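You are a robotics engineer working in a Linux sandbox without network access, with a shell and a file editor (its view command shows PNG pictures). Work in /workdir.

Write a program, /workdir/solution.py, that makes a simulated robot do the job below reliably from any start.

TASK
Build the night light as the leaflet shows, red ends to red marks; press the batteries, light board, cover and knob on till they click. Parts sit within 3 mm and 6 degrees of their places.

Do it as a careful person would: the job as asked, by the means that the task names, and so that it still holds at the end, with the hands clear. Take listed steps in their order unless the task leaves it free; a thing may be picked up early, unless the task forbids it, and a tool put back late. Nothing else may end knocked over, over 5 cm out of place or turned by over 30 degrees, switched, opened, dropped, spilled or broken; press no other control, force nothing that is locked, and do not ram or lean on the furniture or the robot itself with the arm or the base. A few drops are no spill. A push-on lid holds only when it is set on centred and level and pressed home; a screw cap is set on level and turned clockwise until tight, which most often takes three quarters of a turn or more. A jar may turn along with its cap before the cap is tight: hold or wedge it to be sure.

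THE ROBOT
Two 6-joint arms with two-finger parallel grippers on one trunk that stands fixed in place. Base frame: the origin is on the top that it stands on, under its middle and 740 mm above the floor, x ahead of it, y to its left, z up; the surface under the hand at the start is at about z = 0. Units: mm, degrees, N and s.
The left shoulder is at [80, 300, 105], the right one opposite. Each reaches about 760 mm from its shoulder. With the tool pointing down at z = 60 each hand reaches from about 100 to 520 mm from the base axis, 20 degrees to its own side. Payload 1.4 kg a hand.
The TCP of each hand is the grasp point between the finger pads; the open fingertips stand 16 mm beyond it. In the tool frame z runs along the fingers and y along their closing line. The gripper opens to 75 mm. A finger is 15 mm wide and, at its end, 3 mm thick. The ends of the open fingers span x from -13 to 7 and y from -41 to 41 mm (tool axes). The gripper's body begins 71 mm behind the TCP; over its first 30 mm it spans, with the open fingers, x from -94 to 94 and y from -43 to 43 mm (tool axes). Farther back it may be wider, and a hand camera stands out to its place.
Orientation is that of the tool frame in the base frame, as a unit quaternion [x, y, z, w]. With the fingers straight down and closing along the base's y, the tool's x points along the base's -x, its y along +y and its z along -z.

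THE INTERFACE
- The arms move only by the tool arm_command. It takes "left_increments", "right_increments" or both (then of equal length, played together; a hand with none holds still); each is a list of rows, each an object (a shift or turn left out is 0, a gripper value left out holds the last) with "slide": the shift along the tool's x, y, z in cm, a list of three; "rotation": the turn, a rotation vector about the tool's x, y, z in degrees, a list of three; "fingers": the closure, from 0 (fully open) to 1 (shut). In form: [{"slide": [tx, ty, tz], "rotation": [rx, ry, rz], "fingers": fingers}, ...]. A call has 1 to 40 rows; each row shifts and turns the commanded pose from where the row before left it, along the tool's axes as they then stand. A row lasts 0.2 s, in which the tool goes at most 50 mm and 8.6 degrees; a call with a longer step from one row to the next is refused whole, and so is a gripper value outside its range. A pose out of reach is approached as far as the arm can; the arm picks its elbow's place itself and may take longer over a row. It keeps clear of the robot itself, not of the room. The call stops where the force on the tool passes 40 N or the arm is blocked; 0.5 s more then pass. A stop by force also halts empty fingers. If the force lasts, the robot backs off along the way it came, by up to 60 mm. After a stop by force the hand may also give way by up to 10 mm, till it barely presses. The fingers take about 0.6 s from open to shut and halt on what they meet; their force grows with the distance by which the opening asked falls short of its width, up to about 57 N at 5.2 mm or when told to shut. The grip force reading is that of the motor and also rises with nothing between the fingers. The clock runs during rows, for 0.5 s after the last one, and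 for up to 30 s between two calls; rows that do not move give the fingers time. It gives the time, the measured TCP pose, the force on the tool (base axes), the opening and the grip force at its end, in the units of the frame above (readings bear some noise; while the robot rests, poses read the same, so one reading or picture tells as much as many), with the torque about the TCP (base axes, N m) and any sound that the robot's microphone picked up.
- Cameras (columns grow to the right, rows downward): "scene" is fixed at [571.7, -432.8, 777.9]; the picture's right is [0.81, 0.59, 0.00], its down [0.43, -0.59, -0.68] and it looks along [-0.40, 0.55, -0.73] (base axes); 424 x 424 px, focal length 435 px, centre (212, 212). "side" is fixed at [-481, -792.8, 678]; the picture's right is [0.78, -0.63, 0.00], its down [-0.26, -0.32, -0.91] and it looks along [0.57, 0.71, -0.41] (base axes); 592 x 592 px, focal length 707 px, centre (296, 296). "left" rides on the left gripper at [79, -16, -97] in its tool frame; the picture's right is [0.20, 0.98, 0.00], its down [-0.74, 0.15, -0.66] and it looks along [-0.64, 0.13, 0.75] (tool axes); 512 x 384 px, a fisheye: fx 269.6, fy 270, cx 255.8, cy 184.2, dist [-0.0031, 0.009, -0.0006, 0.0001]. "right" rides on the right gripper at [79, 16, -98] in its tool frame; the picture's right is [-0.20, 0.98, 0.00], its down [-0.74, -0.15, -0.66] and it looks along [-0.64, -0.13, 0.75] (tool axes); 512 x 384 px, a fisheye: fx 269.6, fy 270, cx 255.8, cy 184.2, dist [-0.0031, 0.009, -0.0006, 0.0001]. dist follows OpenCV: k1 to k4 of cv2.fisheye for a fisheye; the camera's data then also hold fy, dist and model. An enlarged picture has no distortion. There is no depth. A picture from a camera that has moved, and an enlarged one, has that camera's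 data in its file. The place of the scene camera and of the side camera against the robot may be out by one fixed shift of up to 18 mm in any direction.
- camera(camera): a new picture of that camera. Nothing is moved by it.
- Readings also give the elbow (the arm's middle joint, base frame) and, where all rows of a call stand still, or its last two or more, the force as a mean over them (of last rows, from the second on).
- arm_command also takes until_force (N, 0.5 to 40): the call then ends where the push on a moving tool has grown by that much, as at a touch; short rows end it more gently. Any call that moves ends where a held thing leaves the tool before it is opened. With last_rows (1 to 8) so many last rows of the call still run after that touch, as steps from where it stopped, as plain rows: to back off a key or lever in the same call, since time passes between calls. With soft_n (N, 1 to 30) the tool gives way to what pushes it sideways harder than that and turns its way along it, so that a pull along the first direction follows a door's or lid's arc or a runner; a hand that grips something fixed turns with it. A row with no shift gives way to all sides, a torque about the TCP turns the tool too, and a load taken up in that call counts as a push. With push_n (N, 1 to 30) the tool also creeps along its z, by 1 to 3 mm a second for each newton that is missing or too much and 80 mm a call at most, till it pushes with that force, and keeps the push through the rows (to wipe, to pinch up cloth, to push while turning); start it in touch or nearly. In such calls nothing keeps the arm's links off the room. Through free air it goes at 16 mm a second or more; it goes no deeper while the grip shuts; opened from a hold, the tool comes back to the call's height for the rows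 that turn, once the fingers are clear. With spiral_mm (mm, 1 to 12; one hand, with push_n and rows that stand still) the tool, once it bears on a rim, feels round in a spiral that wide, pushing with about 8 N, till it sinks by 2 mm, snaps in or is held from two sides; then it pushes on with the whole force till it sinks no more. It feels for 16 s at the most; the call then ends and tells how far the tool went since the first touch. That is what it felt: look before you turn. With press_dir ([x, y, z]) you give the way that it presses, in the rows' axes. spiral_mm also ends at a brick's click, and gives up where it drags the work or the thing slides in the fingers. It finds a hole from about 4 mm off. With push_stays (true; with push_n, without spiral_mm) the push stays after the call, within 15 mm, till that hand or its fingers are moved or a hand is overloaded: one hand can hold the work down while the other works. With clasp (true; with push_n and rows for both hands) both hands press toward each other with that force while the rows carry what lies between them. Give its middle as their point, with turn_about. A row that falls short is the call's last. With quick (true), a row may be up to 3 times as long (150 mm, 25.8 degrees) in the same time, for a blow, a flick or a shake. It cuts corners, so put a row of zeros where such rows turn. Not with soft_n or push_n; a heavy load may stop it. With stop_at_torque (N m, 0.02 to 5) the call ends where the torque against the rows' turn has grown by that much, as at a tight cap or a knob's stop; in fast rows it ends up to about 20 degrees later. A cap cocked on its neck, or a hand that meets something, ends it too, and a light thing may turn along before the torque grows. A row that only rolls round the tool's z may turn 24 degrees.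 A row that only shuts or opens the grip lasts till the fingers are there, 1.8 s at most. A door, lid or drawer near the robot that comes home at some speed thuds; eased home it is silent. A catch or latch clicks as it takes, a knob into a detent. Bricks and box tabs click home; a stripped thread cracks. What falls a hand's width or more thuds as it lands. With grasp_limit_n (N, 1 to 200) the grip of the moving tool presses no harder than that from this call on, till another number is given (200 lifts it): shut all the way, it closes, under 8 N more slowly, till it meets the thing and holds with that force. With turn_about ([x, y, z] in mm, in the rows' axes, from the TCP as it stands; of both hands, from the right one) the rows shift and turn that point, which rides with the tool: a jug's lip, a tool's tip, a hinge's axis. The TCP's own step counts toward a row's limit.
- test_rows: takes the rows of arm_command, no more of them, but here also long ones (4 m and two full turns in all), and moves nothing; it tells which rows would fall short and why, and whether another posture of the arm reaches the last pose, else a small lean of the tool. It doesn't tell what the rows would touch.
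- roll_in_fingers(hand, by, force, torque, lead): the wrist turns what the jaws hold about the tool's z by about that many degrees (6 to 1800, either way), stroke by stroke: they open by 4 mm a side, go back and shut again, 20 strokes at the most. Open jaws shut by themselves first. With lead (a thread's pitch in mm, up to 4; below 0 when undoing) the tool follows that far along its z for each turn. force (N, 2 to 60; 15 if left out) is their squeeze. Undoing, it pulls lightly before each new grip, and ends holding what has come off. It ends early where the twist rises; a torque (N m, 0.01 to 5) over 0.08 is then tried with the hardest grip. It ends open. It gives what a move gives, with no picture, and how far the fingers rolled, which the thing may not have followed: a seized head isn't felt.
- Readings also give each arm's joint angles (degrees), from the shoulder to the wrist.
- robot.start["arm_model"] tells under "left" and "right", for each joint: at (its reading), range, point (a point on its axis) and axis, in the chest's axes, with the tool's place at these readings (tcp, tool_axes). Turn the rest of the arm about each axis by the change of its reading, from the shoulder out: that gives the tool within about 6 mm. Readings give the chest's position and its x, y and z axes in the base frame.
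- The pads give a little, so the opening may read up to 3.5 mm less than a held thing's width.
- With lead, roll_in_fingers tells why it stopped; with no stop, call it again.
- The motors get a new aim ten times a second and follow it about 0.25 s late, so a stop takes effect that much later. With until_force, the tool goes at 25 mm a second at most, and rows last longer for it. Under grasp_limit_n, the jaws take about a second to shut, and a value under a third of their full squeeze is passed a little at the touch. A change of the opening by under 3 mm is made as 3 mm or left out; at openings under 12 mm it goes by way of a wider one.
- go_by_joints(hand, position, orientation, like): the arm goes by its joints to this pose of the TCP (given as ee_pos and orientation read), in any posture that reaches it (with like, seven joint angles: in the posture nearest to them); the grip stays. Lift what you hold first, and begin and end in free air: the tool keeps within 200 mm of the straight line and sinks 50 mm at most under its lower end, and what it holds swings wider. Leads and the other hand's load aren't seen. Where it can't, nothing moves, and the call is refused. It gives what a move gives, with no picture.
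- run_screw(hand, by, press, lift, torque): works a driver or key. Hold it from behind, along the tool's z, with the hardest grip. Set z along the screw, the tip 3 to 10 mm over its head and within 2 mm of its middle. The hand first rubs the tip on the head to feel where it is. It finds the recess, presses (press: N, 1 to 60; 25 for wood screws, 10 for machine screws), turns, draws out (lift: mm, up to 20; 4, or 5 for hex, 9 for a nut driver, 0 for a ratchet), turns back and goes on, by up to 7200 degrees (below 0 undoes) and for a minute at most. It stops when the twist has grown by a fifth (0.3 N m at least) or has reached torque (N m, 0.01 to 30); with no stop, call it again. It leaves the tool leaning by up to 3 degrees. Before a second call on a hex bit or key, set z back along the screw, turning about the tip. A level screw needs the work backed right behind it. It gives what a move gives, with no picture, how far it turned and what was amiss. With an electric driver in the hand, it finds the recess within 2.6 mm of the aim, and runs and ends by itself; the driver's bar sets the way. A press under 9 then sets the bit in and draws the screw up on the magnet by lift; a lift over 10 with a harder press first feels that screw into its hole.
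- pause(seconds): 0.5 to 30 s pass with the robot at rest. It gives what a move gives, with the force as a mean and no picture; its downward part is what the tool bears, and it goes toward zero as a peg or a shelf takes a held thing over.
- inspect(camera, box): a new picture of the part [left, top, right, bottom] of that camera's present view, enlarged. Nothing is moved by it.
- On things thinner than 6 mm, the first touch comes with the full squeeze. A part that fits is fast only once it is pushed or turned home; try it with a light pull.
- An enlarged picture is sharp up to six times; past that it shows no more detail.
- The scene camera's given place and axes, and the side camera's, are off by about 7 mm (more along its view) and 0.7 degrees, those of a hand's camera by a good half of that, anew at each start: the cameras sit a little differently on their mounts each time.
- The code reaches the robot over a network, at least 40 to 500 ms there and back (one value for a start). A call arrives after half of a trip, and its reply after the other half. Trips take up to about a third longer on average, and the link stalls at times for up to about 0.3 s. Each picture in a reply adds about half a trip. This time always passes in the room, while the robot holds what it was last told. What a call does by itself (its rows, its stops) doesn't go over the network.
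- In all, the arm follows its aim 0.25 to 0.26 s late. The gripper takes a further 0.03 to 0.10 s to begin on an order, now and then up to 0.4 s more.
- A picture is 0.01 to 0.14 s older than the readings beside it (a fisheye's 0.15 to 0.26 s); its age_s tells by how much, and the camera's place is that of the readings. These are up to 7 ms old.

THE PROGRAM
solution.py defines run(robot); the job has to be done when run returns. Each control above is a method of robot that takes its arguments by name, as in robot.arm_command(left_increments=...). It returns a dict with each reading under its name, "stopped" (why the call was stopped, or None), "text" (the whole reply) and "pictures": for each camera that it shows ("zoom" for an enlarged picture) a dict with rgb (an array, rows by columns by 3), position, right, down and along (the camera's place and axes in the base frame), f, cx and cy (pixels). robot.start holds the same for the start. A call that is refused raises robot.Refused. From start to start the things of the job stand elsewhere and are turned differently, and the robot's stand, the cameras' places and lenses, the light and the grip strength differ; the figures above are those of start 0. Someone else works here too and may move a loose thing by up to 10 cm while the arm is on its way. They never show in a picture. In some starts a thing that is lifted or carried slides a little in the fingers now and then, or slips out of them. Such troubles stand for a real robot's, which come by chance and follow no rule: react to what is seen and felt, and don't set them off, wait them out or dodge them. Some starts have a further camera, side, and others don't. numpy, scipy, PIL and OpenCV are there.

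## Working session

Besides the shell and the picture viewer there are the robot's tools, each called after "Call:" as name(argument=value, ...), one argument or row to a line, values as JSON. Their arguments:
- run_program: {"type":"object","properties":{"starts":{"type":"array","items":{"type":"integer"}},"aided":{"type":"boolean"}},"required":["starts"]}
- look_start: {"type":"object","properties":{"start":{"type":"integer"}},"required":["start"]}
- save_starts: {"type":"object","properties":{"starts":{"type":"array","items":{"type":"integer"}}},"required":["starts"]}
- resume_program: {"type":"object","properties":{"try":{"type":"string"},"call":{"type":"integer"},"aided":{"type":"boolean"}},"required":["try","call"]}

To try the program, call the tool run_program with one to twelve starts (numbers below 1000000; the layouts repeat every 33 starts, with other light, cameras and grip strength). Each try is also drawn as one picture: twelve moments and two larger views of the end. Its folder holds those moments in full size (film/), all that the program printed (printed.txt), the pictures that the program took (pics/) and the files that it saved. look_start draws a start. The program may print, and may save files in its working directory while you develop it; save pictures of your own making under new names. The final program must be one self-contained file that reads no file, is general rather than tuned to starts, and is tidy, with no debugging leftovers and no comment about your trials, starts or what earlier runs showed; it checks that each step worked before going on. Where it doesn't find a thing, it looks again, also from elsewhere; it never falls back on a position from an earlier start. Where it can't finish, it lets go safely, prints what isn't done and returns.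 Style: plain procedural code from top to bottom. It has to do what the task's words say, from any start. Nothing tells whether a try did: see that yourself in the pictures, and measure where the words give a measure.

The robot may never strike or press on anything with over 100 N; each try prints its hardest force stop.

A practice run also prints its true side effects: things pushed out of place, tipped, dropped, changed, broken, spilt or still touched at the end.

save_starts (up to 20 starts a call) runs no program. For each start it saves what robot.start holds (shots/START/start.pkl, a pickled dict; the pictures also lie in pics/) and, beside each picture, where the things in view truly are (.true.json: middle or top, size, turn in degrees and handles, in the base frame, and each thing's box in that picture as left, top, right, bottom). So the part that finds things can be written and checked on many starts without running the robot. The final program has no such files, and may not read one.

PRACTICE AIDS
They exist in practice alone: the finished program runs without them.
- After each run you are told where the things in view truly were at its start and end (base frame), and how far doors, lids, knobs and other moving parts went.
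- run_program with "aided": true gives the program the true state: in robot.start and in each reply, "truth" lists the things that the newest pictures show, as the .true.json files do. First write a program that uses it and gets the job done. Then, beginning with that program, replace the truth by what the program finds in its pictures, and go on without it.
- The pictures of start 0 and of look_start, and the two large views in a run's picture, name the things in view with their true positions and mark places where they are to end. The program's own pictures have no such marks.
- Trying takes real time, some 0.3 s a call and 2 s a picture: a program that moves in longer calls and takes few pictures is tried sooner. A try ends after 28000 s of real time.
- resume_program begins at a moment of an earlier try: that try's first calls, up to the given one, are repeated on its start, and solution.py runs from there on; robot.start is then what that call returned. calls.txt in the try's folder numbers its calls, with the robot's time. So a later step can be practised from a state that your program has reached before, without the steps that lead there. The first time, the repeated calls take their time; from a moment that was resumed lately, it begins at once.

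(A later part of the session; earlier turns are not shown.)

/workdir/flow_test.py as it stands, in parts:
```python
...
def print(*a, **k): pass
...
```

```bash
cd /workdir && cat lib/90_run.py lib/40_belief.py lib/57_looking.py
```

```text
# ---------------------------------------------------------------- the job

def begin(robot):
    """All that the program knows and keeps up to date."""
    job = {"robot": robot, "random": np.random.default_rng(0), "pressed": False, "clicked": False, "last seen": {}, "anchors": {},
           "fitted": dict(RACKED), "goals": dict(PLACES),
           "state": np.zeros(44 + 6 * len(MODELS)), "doubt": np.diag(np.r_[ARM_SPREAD, ARM_SPREAD, np.zeros(6 * len(MODELS))] ** 2),
           "arms": {hand: {"holds": None, "tried": [], "looked from": np.zeros(6)} for hand in SIDE}}
    take_readings(job, robot.start)
    for hand, arm in job["arms"].items():
        lens = prepare(robot.start["pictures"].get(hand) or robot.camera(camera=hand)["pictures"][hand])
        arm.update(aim=arm["q"], droop=np.zeros(6), lens=lens, tone=lens["tone"], mount=inv(arm["read"]) @ lens["camera"])
    job["known ground"] = np.array([T[:2, 3] for hand, arm in job["arms"].items()
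                                    for T in (FOOT[hand], FOOT[hand] @ shift(-70, -30 * SIDE[hand]), arm["read"])])
    return job


def raise_hand(job, hand):
    """Up and back, where nothing on the table can be met."""
    arm = job["arms"][hand]
    q = arm["q"]
    outward = turn(Z, q[0]) @ turn(Y, -15) @ turn(Z, -q[0])
    lifted = shift(z=70) @ pose(outward[:3, :3] @ arm["read"][:3, :3], arm["read"][:3, 3])
    if not (glide(job, hand, lifted, 20.0) and swing(job, hand, [np.r_[q[0], PARKED[hand][1:5], q[5]]])):
        raise Trouble("the " + hand + " arm is blocked")


def run(robot):
    job = begin(robot)
    try:
        for hand in SIDE:
            raise_hand(job, hand)
            if not find_mount(job, hand) and park(job, hand):
                find_mount(job, hand)
        survey(job)
        KEEP(job, 'surveyed')
        for name in PLACES:
            fit_part(job, name)
        for _ in range(2):
            amiss = panel_amiss(job)
            if amiss is None:
                break
            make_room(job, amiss)
            for name in PANELS:
                fit_part(job, name)
    except (Trouble, robot.Refused, ValueError) as trouble:
        print("Stopped:", trouble)
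    for hand, arm in job["arms"].items():
        try:
            if arm["holds"]:
                let_go(job, hand)
            park(job, hand)
        except (Setback, robot.Refused) as setback:
            print("While clearing up:", setback)
    left = [name for name in PLACES if anchor_of(job, name)[0] != anchor_of(job, "base")[0]]
    print("Not fitted: " + ", ".join(left) if left else "The night light is built.")
# ---------------------------------------------------------------- what is known: one Kalman filter for arms and things

ARM_PART = {hand: np.arange(22) + 22 * n for n, hand in enumerate(SIDE)}
THING_PART = {name: np.arange(6) + 44 + 6 * n for n, name in enumerate(MODELS)}


def arm_errors(job, hand):
    return job["state"][ARM_PART[hand]]


def tool_pose(job, hand):
    return true_frames(arm_errors(job, hand), job["arms"][hand]["q"], hand)[-1]


def camera_pose(job, hand):
    return tool_pose(job, hand) @ job["arms"][hand]["mount"]


def held_pose(job, hand):
    return tool_pose(job, hand) @ job["arms"][hand]["grip"]


def anchor_of(job, name):
    """The thing with a pose of its own that this one is or sits on, and its place there."""
    return job["fitted"].get(name, (name, np.eye(4)))


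def thing_pose(job, name):
    anchor, place = anchor_of(job, name)
    return job["anchors"][anchor] @ nudge(job["state"][THING_PART[anchor]]) @ place


def thing_poses(job):
    """Poses of all the things that are known and in no hand."""
    carried = [name for name, (holder, _) in job["fitted"].items() if holder in job["anchors"]]
    return {name: thing_pose(job, name) for name in (*job["anchors"], *carried)}


def expect(job, name, T, doubt):
    """Forget what was known of a thing, and take it to be about at T."""
    part = THING_PART[name]
    job["fitted"].pop(name, None)
    job["anchors"][name], job["state"][part] = T, 0
    job["doubt"][part], job["doubt"][:, part] = 0, 0
    job["doubt"][np.ix_(part, part)] = doubt


def forget(job, name):
    job["anchors"].pop(name, None)
    job["fitted"].pop(name, None)


def lose(job, name):
    """A thing is not where it was expected; it is to be sought from there."""
    job["last seen"][name] = thing_pose(job, name)[:3, 3]
    forget(job, name)


def whole(job, name, **leans):
    """The shape of a thing with all that sits on it. A panel may be given a lean."""
    parts = [(name, np.eye(4))] + [(part, place) for part, (holder, place) in job["fitted"].items() if holder == name]
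    return model_of([(apply(place @ turn(X, leans.get(part, 0)), points), colour)
                     for part, place in parts for points, colour in SOLIDS[part]])


def place_of(job, name):
    holder, place = job["goals"][name]
    return thing_pose(job, holder) @ place


def at_place(job, name):
    return anchor_of(job, name)[0] == anchor_of(job, job["goals"][name][0])[0]


def lies_at_place(job, name):
    """Whether a loose part is seen about where it belongs."""
    miss = gap(place_of(job, name), thing_pose(job, name))
    return length(miss[:3]) < 9 and (name == "knob" or length(miss[4:]) < 15)


def mark_fitted(job, name, holder, place):
    """A part sits on its holder. With the cover on, the lamp is known by the cover."""
    forget(job, name)
    job["fitted"][name] = holder, place
    loosen(job, holder, 0.5, 0.4)
    if name == "cover":
        T, down = thing_pose(job, "cover"), inv(place)
        inner = {part: ("cover", down @ spot) for part, (under, spot) in job["fitted"].items() if under == "base"}
        del job["anchors"]["base"]
        job["fitted"].update(inner, base=("cover", down))
        expect(job, "cover", T, spread((4, 4, 0.5), (0.3, 0.3, 2)))


def loosen(job, name, mm, degrees):
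    """Allow for a thing having slid on the table."""
    anchor = anchor_of(job, name)[0]
    part, axes = THING_PART[anchor], np.kron(np.eye(2), thing_pose(job, anchor)[:3, :3])
    job["doubt"][np.ix_(part, part)] += axes.T @ spread((mm, mm, 0), (0, 0, 0 if name == "knob" else degrees)) @ axes


def holds_out(job, hand):
    """Whether both hands are at work on a part that this one holds."""
    return job["arms"][hand]["holds"] in job["anchors"]


def predict(job, hand, name, state, q=None):
    """A thing's pose in the frame of a hand's camera, and how that depends on the state."""
    (anchor, place), arm = anchor_of(job, name), job["arms"][hand]
    part = np.r_[ARM_PART[hand], THING_PART[anchor]]
    states = state[part] + 0.01 * np.eye(29, 28, -1)
    cameras = true_frames(states[:, :22], np.tile(arm["q"] if q is None else q, (29, 1)), hand)[-1] @ arm["mount"]
    T = inv(cameras) @ job["anchors"][anchor] @ nudge(states[:, 22:]) @ place
    slopes = np.zeros((6, len(state)))
    slopes[:, part] = gap(T[0], T[1:]).T / 0.01
    return T[0], slopes


def play_of(job, name):
    """Covariance of a part's pose against the thing that it sits on."""
    if name not in job["fitted"]:
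        return spread(0, 0)
    return spread((1, 0.5, 0.5), (2, 0.5, 0.7)) if name in PANELS else spread(0.6, 1)


def renew_left_over(job, hand):
    """The unexplained part of an arm's error holds only near where it was last seen."""
    arm, part = job["arms"][hand], ARM_PART[hand][LEFT_OVER]
    keep = 0.8 * np.exp(-length((arm["q"] - arm["looked from"]) * JOINT_TRAVEL) / 200)
    arm["looked from"] = arm["q"]
    job["state"][part] *= keep
    job["doubt"][part] *= keep
    job["doubt"][:, part] *= keep
    job["doubt"][part, part] += (1 - keep ** 2) * ARM_SPREAD[LEFT_OVER] ** 2


def believe(job, hand, name, fit, limit=80):
    """Take in a thing's fitted pose, unless it is too unlike what was expected."""
    state, doubt = job["state"], job["doubt"]
    size, eye = np.ptp(MODELS[name]["points"], axis=0).max(), inv(fit["pose"])[:3, 3]
    depth = np.r_[eye, 0, 0, 0] * (0.3 + length(eye) / 500) / size
    noise = fit["noise"] + np.outer(depth, depth) + spread(0.15 + length(eye) / 2000, 0.05 + (10 + length(eye) / 10) / size)
    noise += play_of(job, name)
    for _ in range(3):
        T, slopes = predict(job, hand, name, state)
        surprise = gap(T, fit["pose"]) + fit["step"] + slopes @ (state - job["state"])
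        weight = inv(slopes @ doubt @ slopes.T + noise)
        oddness = surprise @ weight @ surprise
        if oddness > 16:
            weight = inv(slopes @ doubt @ slopes.T + noise * oddness / 16)
        gain = doubt @ slopes.T @ weight
        state = job["state"] + gain @ surprise
    fit["oddness"] = oddness
    if oddness > limit:
        return False
    doubt = doubt - gain @ slopes @ doubt
    job["state"], job["doubt"] = state, (doubt + doubt.T) / 2
    return True


# ---------------------------------------------------------------- looking with a hand's camera

def zoom(job, hand, points, rim=10.0):
    """An enlarged picture that holds these points of the camera's frame, as far as they are in view."""
    lens = job["arms"][hand]["lens"]
    uv = project(lens, points)
    low, high = np.clip(uv.min(0) - rim, 0, lens["size"]), np.clip(uv.max(0) + rim, 0, lens["size"])
    side = np.clip(max(high - low), 56, 300)
    corner = np.clip((low + high - side) / 2, 0, lens["size"] - side)
    reply = job["robot"].inspect(camera=hand, box=[int(v) for v in (*corner, *(corner + side))])
    pic = prepare(reply["pictures"]["zoom"], job["arms"][hand]["tone"])
    pic["hand"] = model_of(hand_solids(job["arms"][hand]["opening"])), inv(job["arms"][hand]["mount"])
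    return pic


def in_sight(job, hand, pic, but):
    """The shapes that the hand's camera may show, in its frame, save the named ones."""
    arm, back = job["arms"][hand], inv(camera_pose(job, hand))
    things = {name: back @ T for name, T in thing_poses(job).items()}
    if arm["holds"]:
        things[arm["holds"]] = inv(arm["mount"]) @ arm["grip"]
    scene = [pic["hand"]]
    for name, T in things.items():
        uv = project(pic, apply(T, BULK[name]["points"]))
        if name not in but and T[2, 3] > 0 and (uv.max(0) > 0).all() and (uv.min(0) < pic["size"]).all():
            scene.append((MODELS[name], T))
    return scene


def pixel_doubt(pic, model, T, doubt):
    """By how many pixels the outline may be off."""
    corners = box(*zip(model["points"].min(0), model["points"].max(0)))
    moves = apply(T @ nudge(np.linalg.cholesky(doubt).T), corners)
    return float(np.median(length(length(project(pic, moves) - project(pic, apply(T, corners))).T)))


def fit_near(pic, model, T, doubt, others):
    """Fit a shape that is expected at T."""
    off = pixel_doubt(pic, model, T, doubt)
    wide = doubt * 4 + spread(0.5, 0.3)
    fits = [fit_pose(pic, model, T, wide, others, reaches=(14, 10, 8, 5, 4, 3) if off > 3 else (8, 6, 4, 3))]
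    if off > 6 or fits[0]["share"] < 0.7:
        start = match_colours(pic, model, T, others, min(3 * off + 10, 150))[1]
        fits.append(fit_pose(pic, model, start, wide, others, T, (18, 14, 10, 8, 5, 4, 3, 3)))
    return max(fits, key=lambda fit: fit["share"] * fit["count"] ** 0.3)


def allow_for_leans(job, name, pic, fit, others):
    """Better a middling fit of the rack: its panels may lean in their slots, which shows most in the tallest."""
    leans = {}
    for panel in reversed(PANELS):
        if anchor_of(job, panel)[0] == name == "rack" and 0.35 < fit["share"] < 0.8:
            for lean in (-1, 1, -2, 2):
                model = whole(job, name, **{**leans, panel: lean})
                better = fit_pose(pic, model, fit["pose"], spread(3, 1), others, reaches=(14, 10, 8, 5, 4, 3))
                if better["share"] > fit["share"] + 0.02:
                    fit, leans[panel] = {**fit, **better}, lean
    return fit


def sighted(fit):
    """Whether enough of the outline was found."""
    return fit["share"] > 0.55 and fit["count"] >= 20


def shape_of(job, name):
    """What a thing is told by, and the names of all that this takes in. Panels throw shadows that look like the cover's slots."""
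    if name == "rack":
        return whole(job, name), [part for part in MODELS if anchor_of(job, part)[0] == name]
    shaded = name == "cover" and any(anchor_of(job, panel)[0] == name for panel in PANELS)
    return PLAIN_COVER if shaded else MODELS[name], [name]


def observe(job, hand, name):
    """Look at a thing where it is expected and take in what is seen. Gives the fit if it was there, or close by."""
    renew_left_over(job, hand)
    T, slopes = predict(job, hand, name, job["state"])
    doubt = slopes @ job["doubt"] @ slopes.T + play_of(job, name)
    model, parts = shape_of(job, name)
    pic = zoom(job, hand, apply(T, model["points"]), 8 + 2 * pixel_doubt(job["arms"][hand]["lens"], model, T, doubt))
    others = in_sight(job, hand, pic, parts)
    fit = allow_for_leans(job, name, pic, fit_near(pic, model, T, doubt, others), others)
    seen = sighted(fit) and believe(job, hand, name, fit, 30)
    if sighted(fit) and not seen and name in job["anchors"]:
        SAY(job, '  MOVED?', name, fit["oddness"])
        loosen(job, name, 15, 10)
        seen = believe(job, hand, name, fit)
    TRACE(job, "observe" if seen else "UNSEEN", model, pic, T, fit, others, name)
    return {**fit, "miss": gap(T, fit["pose"])} if seen else None


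def between_pads(grip, meant):
    """The pose nearest to grip that a thing taken at the pose meant can have: it can only slide and turn on the pads."""
    return PAD @ nudge(gap(PAD, grip @ inv(meant) @ PAD) * (1, 0, 1, 0, 1, 0)) @ inv(PAD) @ meant


def fit_held(pic, name, grip, mount, others, down):
    """The pose of a thing in the fingers: about as before, unless it is clearly seen to have slid on the pads, most likely down.

    A panel shows edge-on, so its plane is taken from the pads."""
    slopes = gap(grip, PAD @ nudge(0.01 * np.eye(6)) @ inv(PAD) @ grip).T / 0.01
    give, first = (0.15, 0.5) if name in PANELS else (0.8, 3.0)

    def fitted(start, mm, reach, lead):
        doubt = slopes @ spread((mm, give, mm), (1.3 * give, 0.65 * mm, 1.3 * give)) @ slopes.T
        fit = fit_pose(pic, MODELS[name], inv(mount) @ start, doubt, others, reaches=np.geomspace(reach, 3, 6))
        off_plane = abs(gap(PAD, mount @ fit["pose"] @ inv(grip) @ PAD)[Y]) / give
        return {**fit, "merit": lead + fit["share"] * (fit["count"] >= 15) - 0.045 * off_plane}

    fits = [fitted(grip, first, reach, 0.13) for reach in (4, 8, 13)]
    if max(fit["merit"] for fit in fits) < 0.95:
        slides = [shift(*down * mm) @ turn(Y, degrees) for mm in (-4, 3, 9) for degrees in (-5, 0, 5)]
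        fits += [fitted(PAD @ slide @ inv(PAD) @ grip, 3.0, 13, 0) for slide in slides]
    return max(fits, key=lambda fit: fit["merit"])


def observe_held(job, hand):
    """See how a thing sits in the fingers."""
    arm = job["arms"][hand]
    name, grip = arm["holds"], between_pads(arm["grip"], arm["meant"])
    pic = zoom(job, hand, apply(inv(arm["mount"]) @ grip, MODELS[name]["points"]), 16)
    others = in_sight(job, hand, pic, [name])
    fit = fit_held(pic, name, grip, arm["mount"], others, -tool_pose(job, hand)[Z, :3] * (1, 0, 1))
    TRACE(job, "held", MODELS[name], pic, inv(arm["mount"]) @ grip, fit, others, name)
    if fit["merit"] > 0.58:
        seen = arm["mount"] @ fit["pose"]
        arm["grip"] = between_pads(seen, arm["meant"]) if name in PANELS else seen


def find_mount(job, hand):
    """Find where the camera truly sits on the hand from the outline of the fingers at three openings."""
    arm = job["arms"][hand]
    T, doubt = inv(arm["mount"]), spread(4.5, 0.4)
    for opening in (45, 15, 75):
        set_fingers(job, hand, opening)
        pic = zoom(job, hand, apply(T, box((-20, 6), (-opening / 2 - 12, opening / 2 + 12), (-35, 16))), 18)
        model, _ = pic["hand"]
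        body = [(model_of([(box((-94, 20), (-80, 80), (-92, -50)), "dark")]), T)]
        fit = fit_pose(pic, model, T, doubt, body, reaches=(40, 30, 20, 14, 8, 5, 4, 3))
        TRACE(job, "mount", model, pic, T, fit, body, "hand")
        if fit["share"] > 0.7:
            T, doubt = fit["pose"], fit["doubt"] + spread(0.1, 0.02)
    arm["mount"] = inv(T)
    return doubt[0, 0] < 1


def view_quality(job, hand, q, points, distance):
    """From 0 to 1: how well the hand's camera shows each point from each of the joint angles q."""
    arm = job["arms"][hand]
    camera = true_frames(arm_errors(job, hand), q, hand)[-1] @ arm["mount"]
    local = apply(inv(camera), points)
    uv, far = project(arm["lens"], local), length(local)
    framed = ramp(uv[..., 1], 8, 30) * ramp(uv[..., 1], 165, 140) * ramp(np.abs(uv[..., 0] - 256), 235, 190)
    if arm["holds"]:
        grid = np.stack(np.meshgrid(*(np.arange(0, n, 8) for n in arm["lens"]["size"])), -1)
        met = cast_rays(BULK[arm["holds"]], inv(arm["mount"]) @ arm["grip"], rays(arm["lens"], grid).reshape(-1, 3))[1]
        framed *= sample((met < 0).reshape(grid.shape[:2]).astype(np.float32), uv / 8)
    steep = ramp((camera[:, 2, 3:] - points[:, 2]) / far, 0.35, 0.7)
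    return framed * steep / (1 + ((far - distance) / distance) ** 2 * np.where(far > distance, 2.0, 4.0))


def unhidden(job, name, eyes):
    """The share of a thing's upper half that no other thing hides from each of these places."""
    points, own = apply(thing_pose(job, name), MODELS[name]["points"]), shape_of(job, name)[1]
    points = points[points[:, Z] > points[:, Z].mean()]
    others = [(BULK[other], T) for other, T in thing_poses(job).items() if other not in own]
    return np.mean([colours_along([(model, shift(*-point) @ T) for model, T in others], eyes - point)[0] > 1
                    for point in points[::1 + len(points) // 12]], 0)


def choose_view(job, hand, points, weights, distance, favour=None):
    """Go where the hand's camera shows most of the weighted points. Gives how well it shows each, or None.

    favour(eyes) rates the places of the camera as such."""
    arm, random = job["arms"][hand], job["random"]
    count = 5000
    targets = points[random.choice(len(points), count, p=weights / weights.sum())]
    aims = random_turns(random, random.uniform(0, 55, count))
    cameras = shift(*targets.T) @ aims @ DOWN @ shift(z=-distance * random.uniform(0.7, 1.8, count)) @ turn(X, -21)
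    q = np.vstack([true_joints(arm_errors(job, hand), cameras @ inv(arm["mount"]), hand),
                   random.uniform((-110, -55, 40, 20, -35, -100), (110, 45, 140, 84, 35, 100), (count, 6))])
    q = q[joint_room(q) > 4]
    score = view_quality(job, hand, q, targets[:150], distance).mean(1) / (1 + length((q - arm["q"]) * JOINT_TRAVEL) / 1500)
    if favour:
        score *= favour((true_frames(arm_errors(job, hand), q, hand)[-1] @ arm["mount"])[:, :3, 3])
    room, balls = surroundings(job, hand), arm_balls(job, hand)
    order, tries = np.argsort(-score)[:min(1500, np.count_nonzero(score))], 0
    for some in np.split(order, range(100, len(order), 100)):
        for k in some[clearance(job, hand, q[some], balls, room) > 25][:2]:
            if travel(job, hand, q[k]):
                return view_quality(job, hand, q[k][None], points, distance)[0]
            tries += 1
        if tries > 4:
            break
    return None
```

```bash
cd /workdir && cat lib/55_motion.py lib/60_grips.py; cat build.sh; ls devlib; cat runs/055_start177/printed.txt; sed -n 310,345p runs/055_start177/calls.txt | cut -c1-220
```

```text
# ---------------------------------------------------------------- moving

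FRICTION = 0.18  # degrees by which a moving joint trails its aim
STIFFNESS = np.array([80, 80, 80, 10, 10, 10])  # N m for a radian of each joint


class Trouble(Exception):
    """The job cannot be finished."""


class Setback(Exception):
    """A step did not work; it is to be planned anew."""


def read_pose(reply, hand):
    return pose(Rotation.from_quat(reply[hand + "_orientation"]).as_matrix(), reply[hand + "_ee_pos"])


def take_readings(job, reply):
    """Note where the arms are, and whether a part was heard to click home or to pop out again."""
    for hand, arm in job["arms"].items():
        arm["read"] = read_pose(reply, hand)
        arm["q"] = solve_joints(arm["read"], hand)
        arm["opening"] = reply[hand + "_opening"]
        arm["force"] = np.array(reply.get(hand + "_mean force", reply[hand + "_force"]))
    heard = str(reply.get("heard"))
    job["clicked"] = (job["clicked"] or "snap" in heard or "click" in heard) and "pop" not in heard


def send(job, hand, joints, opening=None, **options):
    """Command the arm through these joint angles. Tells whether it went through all of them.

    A stop leaves the aim where the arm is; a row that falls short leaves it somewhere along that row."""
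    arm = job["arms"][hand]
    aims = np.vstack([arm["aim"], joints])
    poses = frames(aims, hand)[-1]
    rows = [{"slide": (step[:3] / 10).tolist(), "rotation": step[3:].tolist()} for step in gap(poses[:-1], poses[1:]).round(6)]
    if opening is not None:
        rows[0]["fingers"] = float(np.clip(1 - opening / 75, 0, 1))
    for k in range(0, len(rows), 40):
        reply = job["robot"].arm_command(**{hand + "_increments": rows[k:k + 40]}, **options)
        take_readings(job, reply)
        short = re.search(r"as far as the arm can: row (\d+)", reply["text"])
        arm["aim"] = arm["q"] if reply["stopped"] else aims[min(k + 40, len(rows))]
        if short and not reply["stopped"]:
            arm["aim"] = np.clip(arm["q"], *np.sort(aims[k + int(short[1]) - 1:][:2], axis=0))
        SAY(job, '  STOPPED', reply["stopped"] or short, arm["opening"], only=reply["stopped"] or short)
        if arm["holds"] and arm["opening"] < 0.4 * arm["width"] and not job["clicked"]:
            name, arm["holds"] = arm["holds"], None
            job["last seen"][name] = held_pose(job, hand)[:3, 3]
            forget(job, name)
            raise Setback("the " + name + " slipped out of the fingers")
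        if reply["stopped"] or short:
            return False
    return True


def learn_droop(arm, moved):
    """In free air a joint trails its aim by its droop, and by its friction in the way that it moved.

    If it seems to trail by much without any force, the aim is not what it was taken to be."""
    if length(arm["force"]) < 5:
        arm["aim"] = np.clip(arm["aim"], arm["q"] - 1.2, arm["q"] + 1.2)
    lag = arm["aim"] - arm["q"]
    droop = arm["droop"] + 0.6 * ramp(np.abs(moved), 0.1, 0.3) * (lag - FRICTION * np.sign(moved) - arm["droop"])
    arm["droop"] = np.clip(np.clip(droop, lag - 1.5 * FRICTION, lag + 1.5 * FRICTION), -2.5, 2.5)


def glide(job, hand, goal, stride=10.0, free=True, opening=None, bias=0.0, **options):
    """Move the tool straight to a true pose, by at most stride mm a row. bias is added to the aims of the joints."""
    arm, start = job["arms"][hand], tool_pose(job, hand)
    step, before = gap(start, goal), arm["q"]
    count = int(max(length(step[:3]) / stride, length(step[3:]) / 3)) + 1
    path = true_joints(arm_errors(job, hand), start @ nudge(step * np.arange(1, count + 1)[:, None] / count), hand)
    path += arm["droop"] + bias + FRICTION * np.clip((path - before) / 0.25, -1, 1)
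    lead = np.linspace(arm["aim"], path[0], 2 + int(np.abs(path[0] - arm["aim"]).max() / 3))[1:-1]
    through = send(job, hand, np.vstack([lead, path, path[-1], path[-1]]), opening, **options)
    if free and through:
        learn_droop(arm, arm["q"] - before)
    return through


def settle(job, hand, goal, within=0.7, point=(0, 0, 0), tries=5):
    """Steer by the readings until a point of the tool is where it is at the true pose goal."""
    for _ in range(tries):
        miss = gap(tool_pose(job, hand) @ shift(*point), goal @ shift(*point))
        if length(miss[:3]) < within and length(miss[3:]) < 0.8:
            return True
        glide(job, hand, goal)
    SAY(job, '    unsettled', miss)
    return False


def swing(job, hand, stops, stride=35.0, **options):
    """Move by the joints through these stops. Tells whether the arm got there."""
    arm, joints = job["arms"][hand], []
    q = arm["aim"]
    for stop in np.array(stops) + arm["droop"]:
        path = frames(np.linspace(q, stop, 41), hand)[-1]
        steps = gap(path[:-1], path[1:])
        count = int(1.5 * 40 * max(length(steps[:, :3]).max() / stride, length(steps[:, 3:]).max() / 8)) + 1
        ease = np.arange(1, count + 1) / count
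        joints += list(q + (stop - q) * (ease ** 2 * (3 - 2 * ease))[:, None])
        moved, q = stop - q, stop
    if send(job, hand, np.array(joints + joints[-1:]), **options):
        learn_droop(arm, moved / 5)
    return np.abs(q - arm["q"]).max() < 4


def arm_balls(job, hand, opening=None):
    """Balls that cover a hand and what it holds."""
    arm = job["arms"][hand]
    balls = hand_balls(hand, max(arm["opening"], opening or 0))
    return np.vstack([balls, load_balls(arm["holds"], arm["grip"])]) if arm["holds"] else balls


def travel(job, hand, goal, opening=None):
    """Go round whatever is in the way to the joint angles goal. Tells whether the arm got there."""
    for _ in range(3):
        stops = route(job, hand, goal, arm_balls(job, hand, opening), surroundings(job, hand))
        if stops and swing(job, hand, stops, 25.0 if job["arms"][hand]["holds"] else 40.0, opening=opening):
            return True
    return False


def park(job, hand):
    """Get an arm out of the other one's way, unless it holds a part out to it."""
    return holds_out(job, hand) or length(job["arms"][hand]["q"] - PARKED[hand]) < 3 or travel(job, hand, PARKED[hand])


def set_fingers(job, hand, opening, **options):
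    send(job, hand, [job["arms"][hand]["aim"]] * 3, opening, **options)


def yielding(job, hand, force, point):
    """By how many degrees the aims of the joints must lead them to press with this force at a point of the tool."""
    places = (frames(job["arms"][hand]["q"] + 0.01 * np.eye(7, 6, -1), hand)[-1] @ shift(*point))[:, :3, 3]
    levers = (places[1:] - places[0]) / np.radians(0.01) / 1000
    return np.degrees(levers @ force / STIFFNESS)


# ---------------------------------------------------------------- choosing a grip

def grip_pose(x, y, tip, heading, pitch):
    """The tool in a part's frame: fingertips down to the height tip over (x, y), pitched about their closing line."""
    tool = turn(Z, heading) @ DOWN @ turn(Y, pitch)
    lowest = apply(tool, [(-5, 0, 16), (6, 0, 16), (-17, 0, 2)])[:, 2].min()
    pad = apply(tool, (0, 0, 11))
    return shift(x - pad[0], y - pad[1], tip - lowest) @ tool


def grips_from(side, spots, pitches, steepest=35):
    """Grips on the side of a part that is up in the frame side: the tool's pose in the part's frame, the way out from there,
    the width, a cost, and whether the part can be fitted so."""
    return [{"tool": side @ grip_pose(x, y, tip, heading, pitch), "out": side[:3, 2], "width": width,
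             "cost": cost + 0.4 * abs(pitch) + 0.01 * pitch ** 2, "fits": fits and abs(pitch) <= steepest}
            for x, y, tip, heading, width, cost, fits in spots for pitch in pitches]


def panel_grips(name):
    """A panel is fitted by its top. One that has fallen may be taken by a side or the foot, or, lying flat, by two edges."""
    tips = {"wave": ((0, 32), (30, 32)), "hill": ((35, 55),), "mountain": ((0, 78), (36, 76)),
            "sun": ((0, 105), (20, 96), (28, 96), (50, 66))}[name]
    spots = [(x, 0, tip, 0, 4.0, abs(x) * 0.3, True) for offset, tip in tips for x in sorted({offset, -offset})]
    grips, coarse = grips_from(np.eye(4), spots, np.arange(-75, 76, 5.0), 75), np.arange(-60, 61, 15.0)
    for way in (-1, 1):
        spots = [(-way * z, 0, 40, 0, 4.0, -15, False) for z in (25, panel_top(name, 60) - 12)]
        grips += grips_from(turn(Y, 90 * way), spots, coarse)
    grips += grips_from(turn(Y, 180), [(x, 0, tip, 0, 4.0, 0, False) for x, tip in ((0, -20), (-48, -34), (48, -34))], coarse)
    spans = [(0, 3.5, 90, 60.0), (0, 7, 90, 60.0)]
    for x in {"wave": (0, -45, 45), "hill": (0, -38, 38), "mountain": (), "sun": (-51, 51)}[name]:
        foot, top = TAB * (abs(x) > 30), panel_top(name, x + np.arange(-5, 6)).max()
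        spans.append((x, (foot + top) / 2, 0, top - foot))
    spots = [(x, z, tip, heading + flip, width, 30 + 5 * tip + 0.2 * abs(x), False)
             for x, z, heading, width in spans for flip in (0, 180) for tip in (-1, -2.5)]
    return grips + grips_from(turn(X, 90), spots, (-45, -30, -15, 0, 15, 30, 45))


def grips_of(name):
    """All the grips on a part. A spot is (x, y, height of the fingertips, heading, width, cost, whether it serves to fit)."""
    if name in PANELS:
        return panel_grips(name)
    if name in BATTERIES:
        spots = [(x, 0, -5.3, heading, 14.2, abs(x) * 2, x == 0) for x in (0, -12, 12, -22, 22) for heading in (0, 180)]
        spots += [(0, 0, -5.3, heading, 50.0, 30, False) for heading in (90, -90)]
    elif name == "board":
        spots = [(x, 0, 6.5, heading, 36.0, abs(x), abs(x) < 15) for x in (0, -10, 10, -30, 30) for heading in (0, 180)]
    elif name == "cover":
        spots = [(x, 19, 33.5, heading, 49.4, abs(x), abs(x) < 15) for x in (0, -12, 12, -25, 25) for heading in (0, 180)]
    else:
        spots = [(0, 0, 4.0, 0, 21.8, 0, True)]
    return grips_from(np.eye(4), spots, np.arange(-90 if name == "knob" else -60, 36, 5.0))


def stances_of(name, purpose):
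    """How the hand may be turned about a part to "take", "fit" or "lay" it: the turns, what they add to its height, their costs.

    A turn either leaves the part as it looks, or leans it by what it will put up with."""
    spins = np.arange(0, 360, 15) if name == "knob" else (0, 180) if name in PANELS else (0,)
    if name in PANELS:
        leans, lift, cost = (0, -2.5, 2.5), 0.0, 8.0
    elif name in BATTERIES:
        leans, lift, cost = (0, -10, 10, -20, 20) + (-30, 30) * (purpose != "fit"), 0.17 * (purpose == "take"), 1.0
    else:
        leans, lift, cost = (0, 20, 32, 44) if (name, purpose) == ("knob", "lay") else (0,), 0.17, 0.5
    spins, leans = (v.ravel() for v in np.meshgrid(spins, leans))
    lifts = lift * np.abs(leans)
    shallow = (lifts > 4) & (purpose == "take")
    return turn(Z, spins) @ turn(Y if name == "knob" else X, leans), lifts, cost * np.abs(leans) + 170 * shallow


GRIPS = {name: grips_of(name) for name in PLACES}
TOUCHES = grips_from(np.eye(4), [(0, 0, 0, heading, 0.0, 10 * (heading % 180 > 0), True) for heading in range(0, 360, 30)],
                     np.arange(-70, 31, 10.0))

# How far the hand goes straight in to a part and out with it, and by how much wider than the part the fingers are then open.
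RISE = {**{name: 38 for name in BATTERIES}, "board": 30, "cover": 55, "knob": 28, **{name: 20 for name in PANELS}}
PLAY = {"take": 12, "fit": 7, "lay": 8}

# The scores of a grip that cannot be made, and of one that has to be changed before the part can be fitted.
UNFIT = -2000.0
REGRIP = {name: -250.0 if name in PANELS else -70.0 for name in PLACES}


def rate_grips(job, hand, name, where, grips, purpose):
    """How well the hand gets to each grip on the part at the pose where, out of it, and straight up from there.

    Gives for each grip a score (UNFIT where it does not, very low where the fingertips brush something on their way in,
    lower where it was tried before), and the turn, the lift and the way out of its best stance."""
    turns, lifts, costs = stances_of(name, purpose)
    tools = shift(z=lifts) @ where @ turns @ np.array([grip["tool"] for grip in grips])[:, None]
    ups = outs = np.broadcast_to(UP, tools.shape[:2] + (3,))
    if name in PANELS and purpose == "take":
        outs = np.einsum("sij,gj->gsi", (where @ turns)[:, :3, :3], [grip["out"] for grip in grips])
    ways = RISE[name] * np.array([0 * ups, 0.5 * outs, outs, ups])
    q = true_joints(arm_errors(job, hand), shift(*np.moveaxis(ways, -1, 0)) @ tools, hand)
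    reach = joint_room(q).min(0)
    score = np.full(reach.shape, UNFIT)
    room = surroundings(job, hand, name, parked=True)
    widths = np.array([grip["width"] for grip in grips])[:, None]
    for width in np.unique(widths):
        fit = (widths == width) & (reach > 1.5)
        if fit.any():
            balls = hand_balls(hand, min(75, width + PLAY[purpose]))
            free, wide = (clearance(job, hand, q[:, fit], some, room).min(0) for some in (balls, balls[30:]))
            merit = 3 * np.minimum(wide, 12) + 4 * np.minimum(reach[fit], 8) + 5 * np.minimum(free, 1)
            brushes = (free > -4) & (wide > -0.5) & (purpose == "take")
            score[fit] = np.where(free > -0.5, merit, np.where(brushes, merit - 300 + 30 * free, UNFIT))
    for tried in job["arms"][hand]["tried"]:
        unlike = length(gap(tried, tools) / np.repeat((40, 25), 3))
        score -= 50 * np.exp(-unlike ** 2)
    best = (score - costs).argmax(1)
    return (score - costs).max(1), turns[best], lifts[best], outs[np.arange(len(grips)), best]


def rate_held(job, hand, where, purpose):
    """How well the hand brings the part that it holds to the pose where, and how the part is then turned."""
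    arm = job["arms"][hand]
    grip = {"tool": inv(arm["grip"]), "width": arm["width"]}
    scores, turns, lifts, _ = rate_grips(job, hand, arm["holds"], where, [grip], purpose)
    return scores[0], shift(z=lifts[0]) @ turns[0]


def best_pick(job, name, where, fit_scores, grips=None):
    """The best way to take a part from the pose where. fit_scores rates, for each hand that may, every grip at the part's place."""
    grips, picks = grips or GRIPS[name], []
    for hand, later in fit_scores.items():
        scores, turns, lifts, outs = rate_grips(job, hand, name, where, grips, "take")
        scores += np.maximum(later, REGRIP[name]) - [grip["cost"] for grip in grips]
        k = scores.argmax()
        picks.append({"hand": hand, "grip": grips[k], "turn": turns[k], "lift": lifts[k], "out": outs[k],
                      "score": scores[k], "direct": later[k] > REGRIP[name]})
    return max(picks, key=lambda pick: pick["score"])


def rate_place(job, name):
    """For each hand, how well each grip serves to fit the part."""
    fits = [grip["fits"] for grip in GRIPS[name]]
    return {hand: np.where(fits, rate_grips(job, hand, name, place_of(job, name), GRIPS[name], "fit")[0], UNFIT) for hand in SIDE}


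def choose_halt(job, hand):
    """A free spot on the table where the hand can lay the part that it holds, to take it anew: its pose there, and the turn."""
    name = job["arms"][hand]["holds"]
    random, fit_scores, room = job["random"], rate_place(job, name), surroundings(job, hand)
    spots = GROUND + random.uniform(-20, 20, GROUND.shape) * (1, 1, 0)
    free = np.minimum(outside(room, spots + (0, 0, 5)), length(spots[:, :2]) - 60) - length(BULK[name]["points"][:, :2]).max()
    fitter = max(SIDE, key=lambda h: fit_scores[h].max())
    weights = ramp(free, 0, 50) * (beyond_ground(room, spots) < 20) * (spots[:, 0] > 60)
    weights = weights * np.prod([ramp(FROM_FOOT[h], 120, 220) * ramp(FROM_FOOT[h], 540, 380) for h in (hand, fitter)], 0)
    best = UNFIT / 2, None, None
    for n, spot in enumerate(spots[random.choice(len(spots), 150, p=(weights + 1e-9) / (weights + 1e-9).sum())]):
        T = shift(*spot[:2], height_of(job, name)) @ turn(Z, random.uniform(-180, 180))
        score, like = rate_held(job, hand, T, "lay")
        if score > 0 and weights.max() > 0:
            score += best_pick(job, name, T, fit_scores)["score"] - 0.03 * length(spot - tool_pose(job, hand)[:3, 3])
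            best = max(best, (score, T, like), key=lambda halt: halt[0])
        if best[0] > 200 - 2 * n:
            break
    return best[1:]


def choose_meeting(job, giver):
    """Joint angles at which a hand can hold out its panel in mid-air, and how the other hand then takes it."""
    arm, random, taker = job["arms"][giver], job["random"], OTHER[giver]
    name, count = arm["holds"], 4000
    fit_scores = {taker: rate_place(job, name)[taker]}
    poses = shift(*random.uniform((150, -120, 160), (450, 120, 360), (count, 3)).T)
    poses[:, :3, :3] = Rotation.from_quat(random.normal(0, 1, (count, 4))).as_matrix()
    q = true_joints(arm_errors(job, giver), poses @ inv(arm["grip"]), giver)
    poses, q = poses[joint_room(q) > 8], q[joint_room(q) > 8]
    clear = clearance(job, giver, q, arm_balls(job, giver), surroundings(job, giver, parked=True)) > 40
    best = None, {"score": UNFIT / 2}
    for T, joints in zip(poses[clear][:40], q[clear]):
        meeting = {**job, "anchors": {**job["anchors"], name: T}, "arms": {**job["arms"], giver: {**arm, "q": joints}}}
        best = max(best, (joints, best_pick(meeting, name, T, fit_scores)), key=lambda plan: plan[1]["score"])
    return best


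#!/bin/bash
# build.sh dev [extra.py]  |  build.sh final
cd /workdir
if [ "$1" = final ]; then cat lib/*.py | grep -v -E '^\s*(TRACE|SAY|KEEP)\(' | cat -s > /tmp/s.py; python3 - <<'PY'
import re
s=''.join(open(f).read() for f in sorted(__import__('glob').glob('/workdir/lib/*.py')))
s=re.sub(r'^[ ]*(TRACE|SAY|KEEP)\(.*\n','',s,flags=re.M)
open('/workdir/solution.py','w').write(s.rstrip()+'\n')
PY
else cat lib/*.py $2 devlib/wrap.py > solution.py; fi
python3 -m py_compile solution.py && wc -l solution.py
common.py
exp1.py
exp10.py
exp11.py
exp12.py
exp13.py
exp14.py
exp2.py
exp3.py
exp4.py
exp5.py
exp7.py
exp8.py
exp9.py
wrap.py
Trying again: the mountain slipped out of the fingers
Trying again: the sun leans
Trying again: the fingers missed the sun
Stopped: the sun was not found
Not fitted: sun
310 647.8 s arm_command
311 650.1 s arm_command
312 652.1 s arm_command
313 653.4 s arm_command
314 655.8 s arm_command
315 658.0 s arm_command
316 659.4 s arm_command
317 660.9 s arm_command
318 662.9 s arm_command
319 663.2 s inspect
320 669.4 s arm_command
321 669.7 s inspect
322 670.3 s inspect
323 670.8 s inspect
324 671.5 s inspect
325 672.2 s inspect
326 672.8 s inspect
327 676.9 s arm_command
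328 684.7 s arm_command
329 685.0 s inspect
330 686.7 s arm_command
331 686.9 s inspect
332 689.3 s arm_command
333 690.8 s arm_command
334 692.1 s arm_command
335 693.5 s arm_command
336 695.0 s arm_command
337 697.3 s arm_command
338 705.0 s arm_command
339 708.1 s arm_command
340 708.4 s camera
341 710.5 s inspect
342 713.7 s arm_command
343 715.4 s arm_command
344 715.7 s camera
345 717.8 s inspect
```

```bash
cd /workdir && cp solution.py /tmp/dev_056.py && cat > solution.py <<'EOF'
def run(robot):
    print(robot.start["text"])
EOF
cat devlib/exp11.py; cat devlib/wrap.py | head -80
```

```text
# ---------------------------------------------------------------- go on from a kept moment (practice only)
def resumed(robot):
    import pickle, glob
    here = np.array(robot.start['left_ee_pos'] + robot.start['right_ee_pos'])
    best = None
    for f in glob.glob('/workdir/runs/%s/log.pkl' % RUNS):
        L = pickle.load(open(f, 'rb'))
        for key in L['jobs']:
            r = [e[2] for e in L['log'][:key[0] + 1] if 'left_ee_pos' in e[2]][-1]
            d = length(np.array(r['left_ee_pos'] + r['right_ee_pos']) - here) + abs(r['time_s'] - robot.start['time_s']) / 20
            if best is None or d < best[0]: best = d, f, key, L['jobs'][key]
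    print('resumed', best[1].split('/')[-2], best[2], '%.1f' % best[0])
    job = {'goals': dict(PLACES), 'clicked': False, 'pressed': False, **pickle.loads(best[3]), 'robot': robot}
    for arm in job['arms'].values(): arm.setdefault('tried', [])
    return job, next(n for n in PLACES if not at_place(job, n))
def run(robot):
    job, name = resumed(robot)
    try:
        fit_part(job, name); print('fitted', name)
    except Trouble as trouble:
        print('Stopped:', trouble)
RUNS = '043_start107'


# ---------------------------------------------------------------- development wrapper
import pickle, time, traceback, sys
np.set_printoptions(precision=1, suppress=True, linewidth=200)
TRUE = {'lamp base': 'base', 'slotted cover': 'cover', 'panel rack': 'rack', 'light board': 'board', 'battery': 'first battery', 'dimmer knob': 'knob', 'battery rest': 'rest', 'leaflet': 'leaflet', **{p + ' panel': p for p in PANELS}}
SAID = open('said.txt', 'w')
DEV = {'n': 0, 'traces': []}
def true_pose(t):
    return shift(*t['centre'][:2], t['foot_top_z'][0] + (7.1 if t['name'] == 'battery' else 0)) @ turn(Z, t['yaw'])
class Logged:
    def __init__(self, robot):
        self.r = robot; self.log = []; self.start = robot.start; self.Refused = robot.Refused; self.calls = 0; self.last = robot.start
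        self.log.append(('start', {}, self.strip(robot.start), 0))
    def strip(self, r):
        d = {k: v for k, v in r.items() if k != 'pictures'}
        d['pictures'] = {k: {a: b for a, b in p.items() if a != 'rgb'} for k, p in r.get('pictures', {}).items()}
        return d
    def __getattr__(self, name):
        f = getattr(self.r, name)
        def call(**kw):
            t = time.time()
            r = f(**kw)
            self.calls += 1; self.last = r
            self.log.append((name, kw, self.strip(r), time.time() - t))
            return r
        return call
def SAY(job, *a, only=True):
    if not only: return
    r = job['robot']
    t = [e[2]['time_s'] for e in r.log[-8:] if 'time_s' in e[2]]
    print('[%d %.0fs]' % (r.calls, t[-1] if t else -1), *a, file=SAID, flush=True)
def overlay(pic, model, poses, others):
    im = cv2.cvtColor(np.ascontiguousarray(pic['rgb']), cv2.COLOR_RGB2BGR)
    for T, c in poses:
        try:
            s = outline_samples(pic, model, T, others, 6.0)
            for u, v in project(pic, apply(T, s['P'])): cv2.circle(im, (int(round(u * 8)), int(round(v * 8))), 6, c, -1, cv2.LINE_AA, 3)
        except Exception: pass
    return im
def TRACE(job, tag, model, pic, T, fit, others, label):
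    DEV['n'] += 1
    SAY(job, '  #%d %s %s share %.2f n %d odd %.0f moved' % (DEV['n'], tag, label, fit['share'], fit['count'], fit.get('oddness', -1)), gap(T, fit['pose']))
    im = overlay(pic, model, [(T, (255, 0, 255)), (fit['pose'], (0, 255, 0))], others)
    cv2.putText(im, '%d %s %s %.2f' % (DEV['n'], tag, label, fit['share']), (4, 16), 0, 0.55, (0, 255, 255), 2)
    cv2.imwrite('t%03d.jpg' % DEV['n'], im, [cv2.IMWRITE_JPEG_QUALITY, 80])
    DEV['traces'].append({'n': DEV['n'], 'call': job['robot'].calls, 'tag': tag, 'name': label, 'T': T, 'fit': fit, 'q': {h: a['q'] for h, a in job['arms'].items()},
                          'mount': {h: a['mount'] for h, a in job['arms'].items()}, 'tone': pic['tone'],
                          'others': [(next((k for k, m in MODELS.items() if m is o), 'hand'), P) for o, P in others],
                          'opening': {h: a['opening'] for h, a in job['arms'].items()}})
def KEEP(job, tag):
    DEV.setdefault('jobs', {})[(job['robot'].calls, tag)] = pickle.dumps({k: ({h: {a: ({x: y for x, y in b.items() if isinstance(x, str) and x not in ('rgb', 'feature', 'balanced')} if a == 'lens' else b) for a, b in arm.items()} for h, arm in v.items()} if k == 'arms' else v) for k, v in job.items() if k not in ('robot', 'fixed')})
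real_run = run
def run(robot):
    r = Logged(robot); t = time.process_time()
    try:
        real_run(r)
    except Exception:
        traceback.print_exc(file=sys.stdout)
    finally:
        print('calls', r.calls, 'cpu %.0f' % (time.process_time() - t))
        pickle.dump({'log': r.log, **DEV}, open('log.pkl', 'wb'))
```

Call:
resume_program(
  try="055_start177",
  call=335,
  aided=true,
)

```text
start 177: the program ran to its end; ended at 694 s after 0 calls; force stops 0; side effects: none; picture: runs/057_start177/film.png
truly, at the start (base frame, mm): lamp base middle [230.0, -228.0, 27.0], turned -89.0 degrees; wave panel middle [180.0, -385.0, 31.0], turned -111.0 degrees; hill panel middle [223.0, -401.0, 43.0], turned -111.0 degrees; mountain panel middle [266.0, -418.0, 56.0], turned -111.0 degrees; sun panel middle [308.0, -434.0, 70.0], turned -111.0 degrees; battery middle [436.0, 64.0, 7.0], turned 3.0 degrees; battery middle [67.0, 82.0, 7.0], turned 39.0 degrees; light board middle [346.0, -260.0, 8.0], turned 55.0 degrees; slotted cover middle [182.0, -45.0, 22.0], turned -114.0 degrees; dimmer knob middle [301.0, -63.0, 9.0], turned -13.0 degrees; battery rest middle [260.0, 130.0, 7.0], turned 0.0 degrees; panel rack middle [245.0, -410.0, 10.0], turned -111.0 degrees
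truly, at the end (base frame, mm): lamp base middle [231.0, -229.0, 27.0], turned -89.0 degrees; wave panel middle [234.0, -229.0, 65.0], turned 91.0 degrees; hill panel middle [244.0, -228.0, 77.0], turned 91.0 degrees; mountain panel middle [255.0, -228.0, 90.0], turned 91.0 degrees; sun panel middle [269.0, -228.0, 104.0], turned 91.0 degrees; battery middle [202.0, -189.0, 27.0], turned -90.0 degrees; light board middle [250.0, -228.0, 24.0], turned -89.0 degrees; slotted cover middle [231.0, -229.0, 32.0], turned -89.0 degrees; dimmer knob middle [203.0, -229.0, 51.0], turned -100.0 degrees; panel rack middle [245.0, -410.0, 10.0], turned -111.0 degrees; leaflet middle [573.0, -257.0, 133.0], turned -77.0 degrees; battery rest middle [260.0, 130.0, 7.0], turned 0.0 degrees
time_s: 693.5
left_ee_pos: [257.7, -208.3, 163.6]
left_orientation: [0.671, 0.664, -0.239, 0.225]
left_force: [1.0, -0.2, -0.9]
left_mean force: [0.06, 0.21, -0.26]
left_torque: [0.03, -0.03, 0.01]
left_opening: 29.6
left_gripper_force: 0.0
left_joint angles: [65.4, 44.6, 0.0, 38.6, 61.7, 73.8, -20.1]
left_elbow: [145.0, 112.9, 293.0]
right_ee_pos: [231.5, -323.1, 319.5]
right_orientation: [0.063, 0.917, -0.025, 0.394]
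right_force: [-0.6, 0.5, -0.4]
right_mean force: [0.13, 0.22, -0.07]
right_torque: [0.0, 0.0, 0.03]
right_opening: 13.1
right_gripper_force: 0.0
right_joint angles: [-8.0, -34.8, 0.0, 88.0, 80.4, 89.7, 0.0]
right_elbow: [-70.0, -282.0, 321.9]
left joints allow a turn about the tool's z of: [100.0, -140.0]
chest position: [-0.1, -0.0, 105.0]
chest axes: [[1.0, 0.0, 0.0], [0.0, 1.0, 0.0], [0.0, 0.0, 1.0]]
```

Call:
resume_program(
  try="055_start177",
  call=334,
)

```text
start 177: the program ran to its end; ended at 692 s after 0 calls; force stops 0; side effects: none; picture: runs/058_start177/film.png
truly, at the start (base frame, mm): lamp base middle [230.0, -228.0, 27.0], turned -89.0 degrees; wave panel middle [180.0, -385.0, 31.0], turned -111.0 degrees; hill panel middle [223.0, -401.0, 43.0], turned -111.0 degrees; mountain panel middle [266.0, -418.0, 56.0], turned -111.0 degrees; sun panel middle [308.0, -434.0, 70.0], turned -111.0 degrees; battery middle [436.0, 64.0, 7.0], turned 3.0 degrees; battery middle [67.0, 82.0, 7.0], turned 39.0 degrees; light board middle [346.0, -260.0, 8.0], turned 55.0 degrees; slotted cover middle [182.0, -45.0, 22.0], turned -114.0 degrees; dimmer knob middle [301.0, -63.0, 9.0], turned -13.0 degrees; battery rest middle [260.0, 130.0, 7.0], turned 0.0 degrees; panel rack middle [245.0, -410.0, 10.0], turned -111.0 degrees
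truly, at the end (base frame, mm): lamp base middle [231.0, -229.0, 27.0], turned -89.0 degrees; wave panel middle [234.0, -229.0, 65.0], turned 91.0 degrees; hill panel middle [244.0, -228.0, 77.0], turned 91.0 degrees; mountain panel middle [255.0, -228.0, 90.0], turned 91.0 degrees; sun panel middle [269.0, -228.0, 104.0], turned 91.0 degrees; battery middle [202.0, -189.0, 27.0], turned -90.0 degrees; light board middle [250.0, -228.0, 24.0], turned -89.0 degrees; slotted cover middle [231.0, -229.0, 32.0], turned -89.0 degrees; dimmer knob middle [203.0, -229.0, 51.0], turned -100.0 degrees; panel rack middle [245.0, -410.0, 10.0], turned -111.0 degrees; leaflet middle [573.0, -257.0, 133.0], turned -77.0 degrees; battery rest middle [260.0, 130.0, 7.0], turned 0.0 degrees
time_s: 692.1
left_ee_pos: [258.4, -210.0, 176.2]
left_orientation: [0.67, 0.659, -0.245, 0.238]
left_force: [0.3, 1.1, -1.4]
left_mean force: [-1.6, 3.64, -1.82]
left_torque: [0.01, -0.04, 0.01]
left_opening: 29.6
left_gripper_force: 0.0
left_joint angles: [65.4, 44.0, 0.0, 37.2, 61.9, 73.7, -20.1]
left_elbow: [145.0, 114.9, 295.0]
right_ee_pos: [231.5, -323.0, 319.4]
right_orientation: [0.063, 0.917, -0.025, 0.394]
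right_force: [-0.6, 0.5, -0.4]
right_mean force: [0.13, 0.21, -0.09]
right_torque: [0.0, 0.0, 0.03]
right_opening: 13.1
right_gripper_force: 0.0
right_joint angles: [-8.0, -34.8, 0.0, 88.0, 80.4, 89.7, 0.0]
right_elbow: [-70.0, -282.0, 321.9]
left joints allow a turn about the tool's z of: [100.0, -140.0]
chest position: [-0.1, -0.0, 105.0]
chest axes: [[1.0, 0.0, 0.0], [0.0, 1.0, 0.0], [0.0, 0.0, 1.0]]
```

Call:
resume_program(
  try="055_start177",
  call=336,
)

```text
start 177: the program ran to its end; ended at 695 s after 0 calls; force stops 0; side effects: none; picture: runs/059_start177/film.png
truly, at the start (base frame, mm): lamp base middle [230.0, -228.0, 27.0], turned -89.0 degrees; wave panel middle [180.0, -385.0, 31.0], turned -111.0 degrees; hill panel middle [223.0, -401.0, 43.0], turned -111.0 degrees; mountain panel middle [266.0, -418.0, 56.0], turned -111.0 degrees; sun panel middle [308.0, -434.0, 70.0], turned -111.0 degrees; battery middle [436.0, 64.0, 7.0], turned 3.0 degrees; battery middle [67.0, 82.0, 7.0], turned 39.0 degrees; light board middle [346.0, -260.0, 8.0], turned 55.0 degrees; slotted cover middle [182.0, -45.0, 22.0], turned -114.0 degrees; dimmer knob middle [301.0, -63.0, 9.0], turned -13.0 degrees; battery rest middle [260.0, 130.0, 7.0], turned 0.0 degrees; panel rack middle [245.0, -410.0, 10.0], turned -111.0 degrees
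truly, at the end (base frame, mm): lamp base middle [231.0, -229.0, 27.0], turned -89.0 degrees; wave panel middle [234.0, -229.0, 65.0], turned 91.0 degrees; hill panel middle [244.0, -228.0, 77.0], turned 91.0 degrees; mountain panel middle [255.0, -228.0, 90.0], turned 91.0 degrees; sun panel middle [269.0, -228.0, 104.0], turned 91.0 degrees; slotted cover middle [231.0, -229.0, 32.0], turned -89.0 degrees; dimmer knob middle [203.0, -229.0, 51.0], turned -100.0 degrees; panel rack middle [245.0, -410.0, 10.0], turned -111.0 degrees; leaflet middle [573.0, -257.0, 133.0], turned -77.0 degrees; battery rest middle [260.0, 130.0, 7.0], turned 0.0 degrees
time_s: 695.0
left_ee_pos: [257.7, -208.3, 163.6]
left_orientation: [0.672, 0.664, -0.24, 0.224]
left_force: [1.0, -0.2, -0.9]
left_mean force: [0.04, 0.27, -0.2]
left_torque: [0.03, -0.03, 0.01]
left_opening: 29.6
left_gripper_force: 0.0
left_joint angles: [65.4, 44.5, 0.0, 38.6, 61.7, 73.8, -20.1]
left_elbow: [145.0, 112.9, 293.0]
right_ee_pos: [231.5, -323.1, 319.5]
right_orientation: [0.063, 0.917, -0.025, 0.394]
right_force: [-0.6, 0.4, -0.4]
right_mean force: [0.15, 0.22, -0.11]
right_torque: [0.0, 0.0, 0.03]
right_opening: 13.1
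right_gripper_force: 0.0
right_joint angles: [-8.0, -34.8, 0.0, 88.0, 80.4, 89.7, 0.0]
right_elbow: [-70.0, -282.0, 321.9]
left joints allow a turn about the tool's z of: [100.0, -140.0]
chest position: [-0.1, -0.0, 105.0]
chest axes: [[1.0, 0.0, 0.0], [0.0, 1.0, 0.0], [0.0, 0.0, 1.0]]
```

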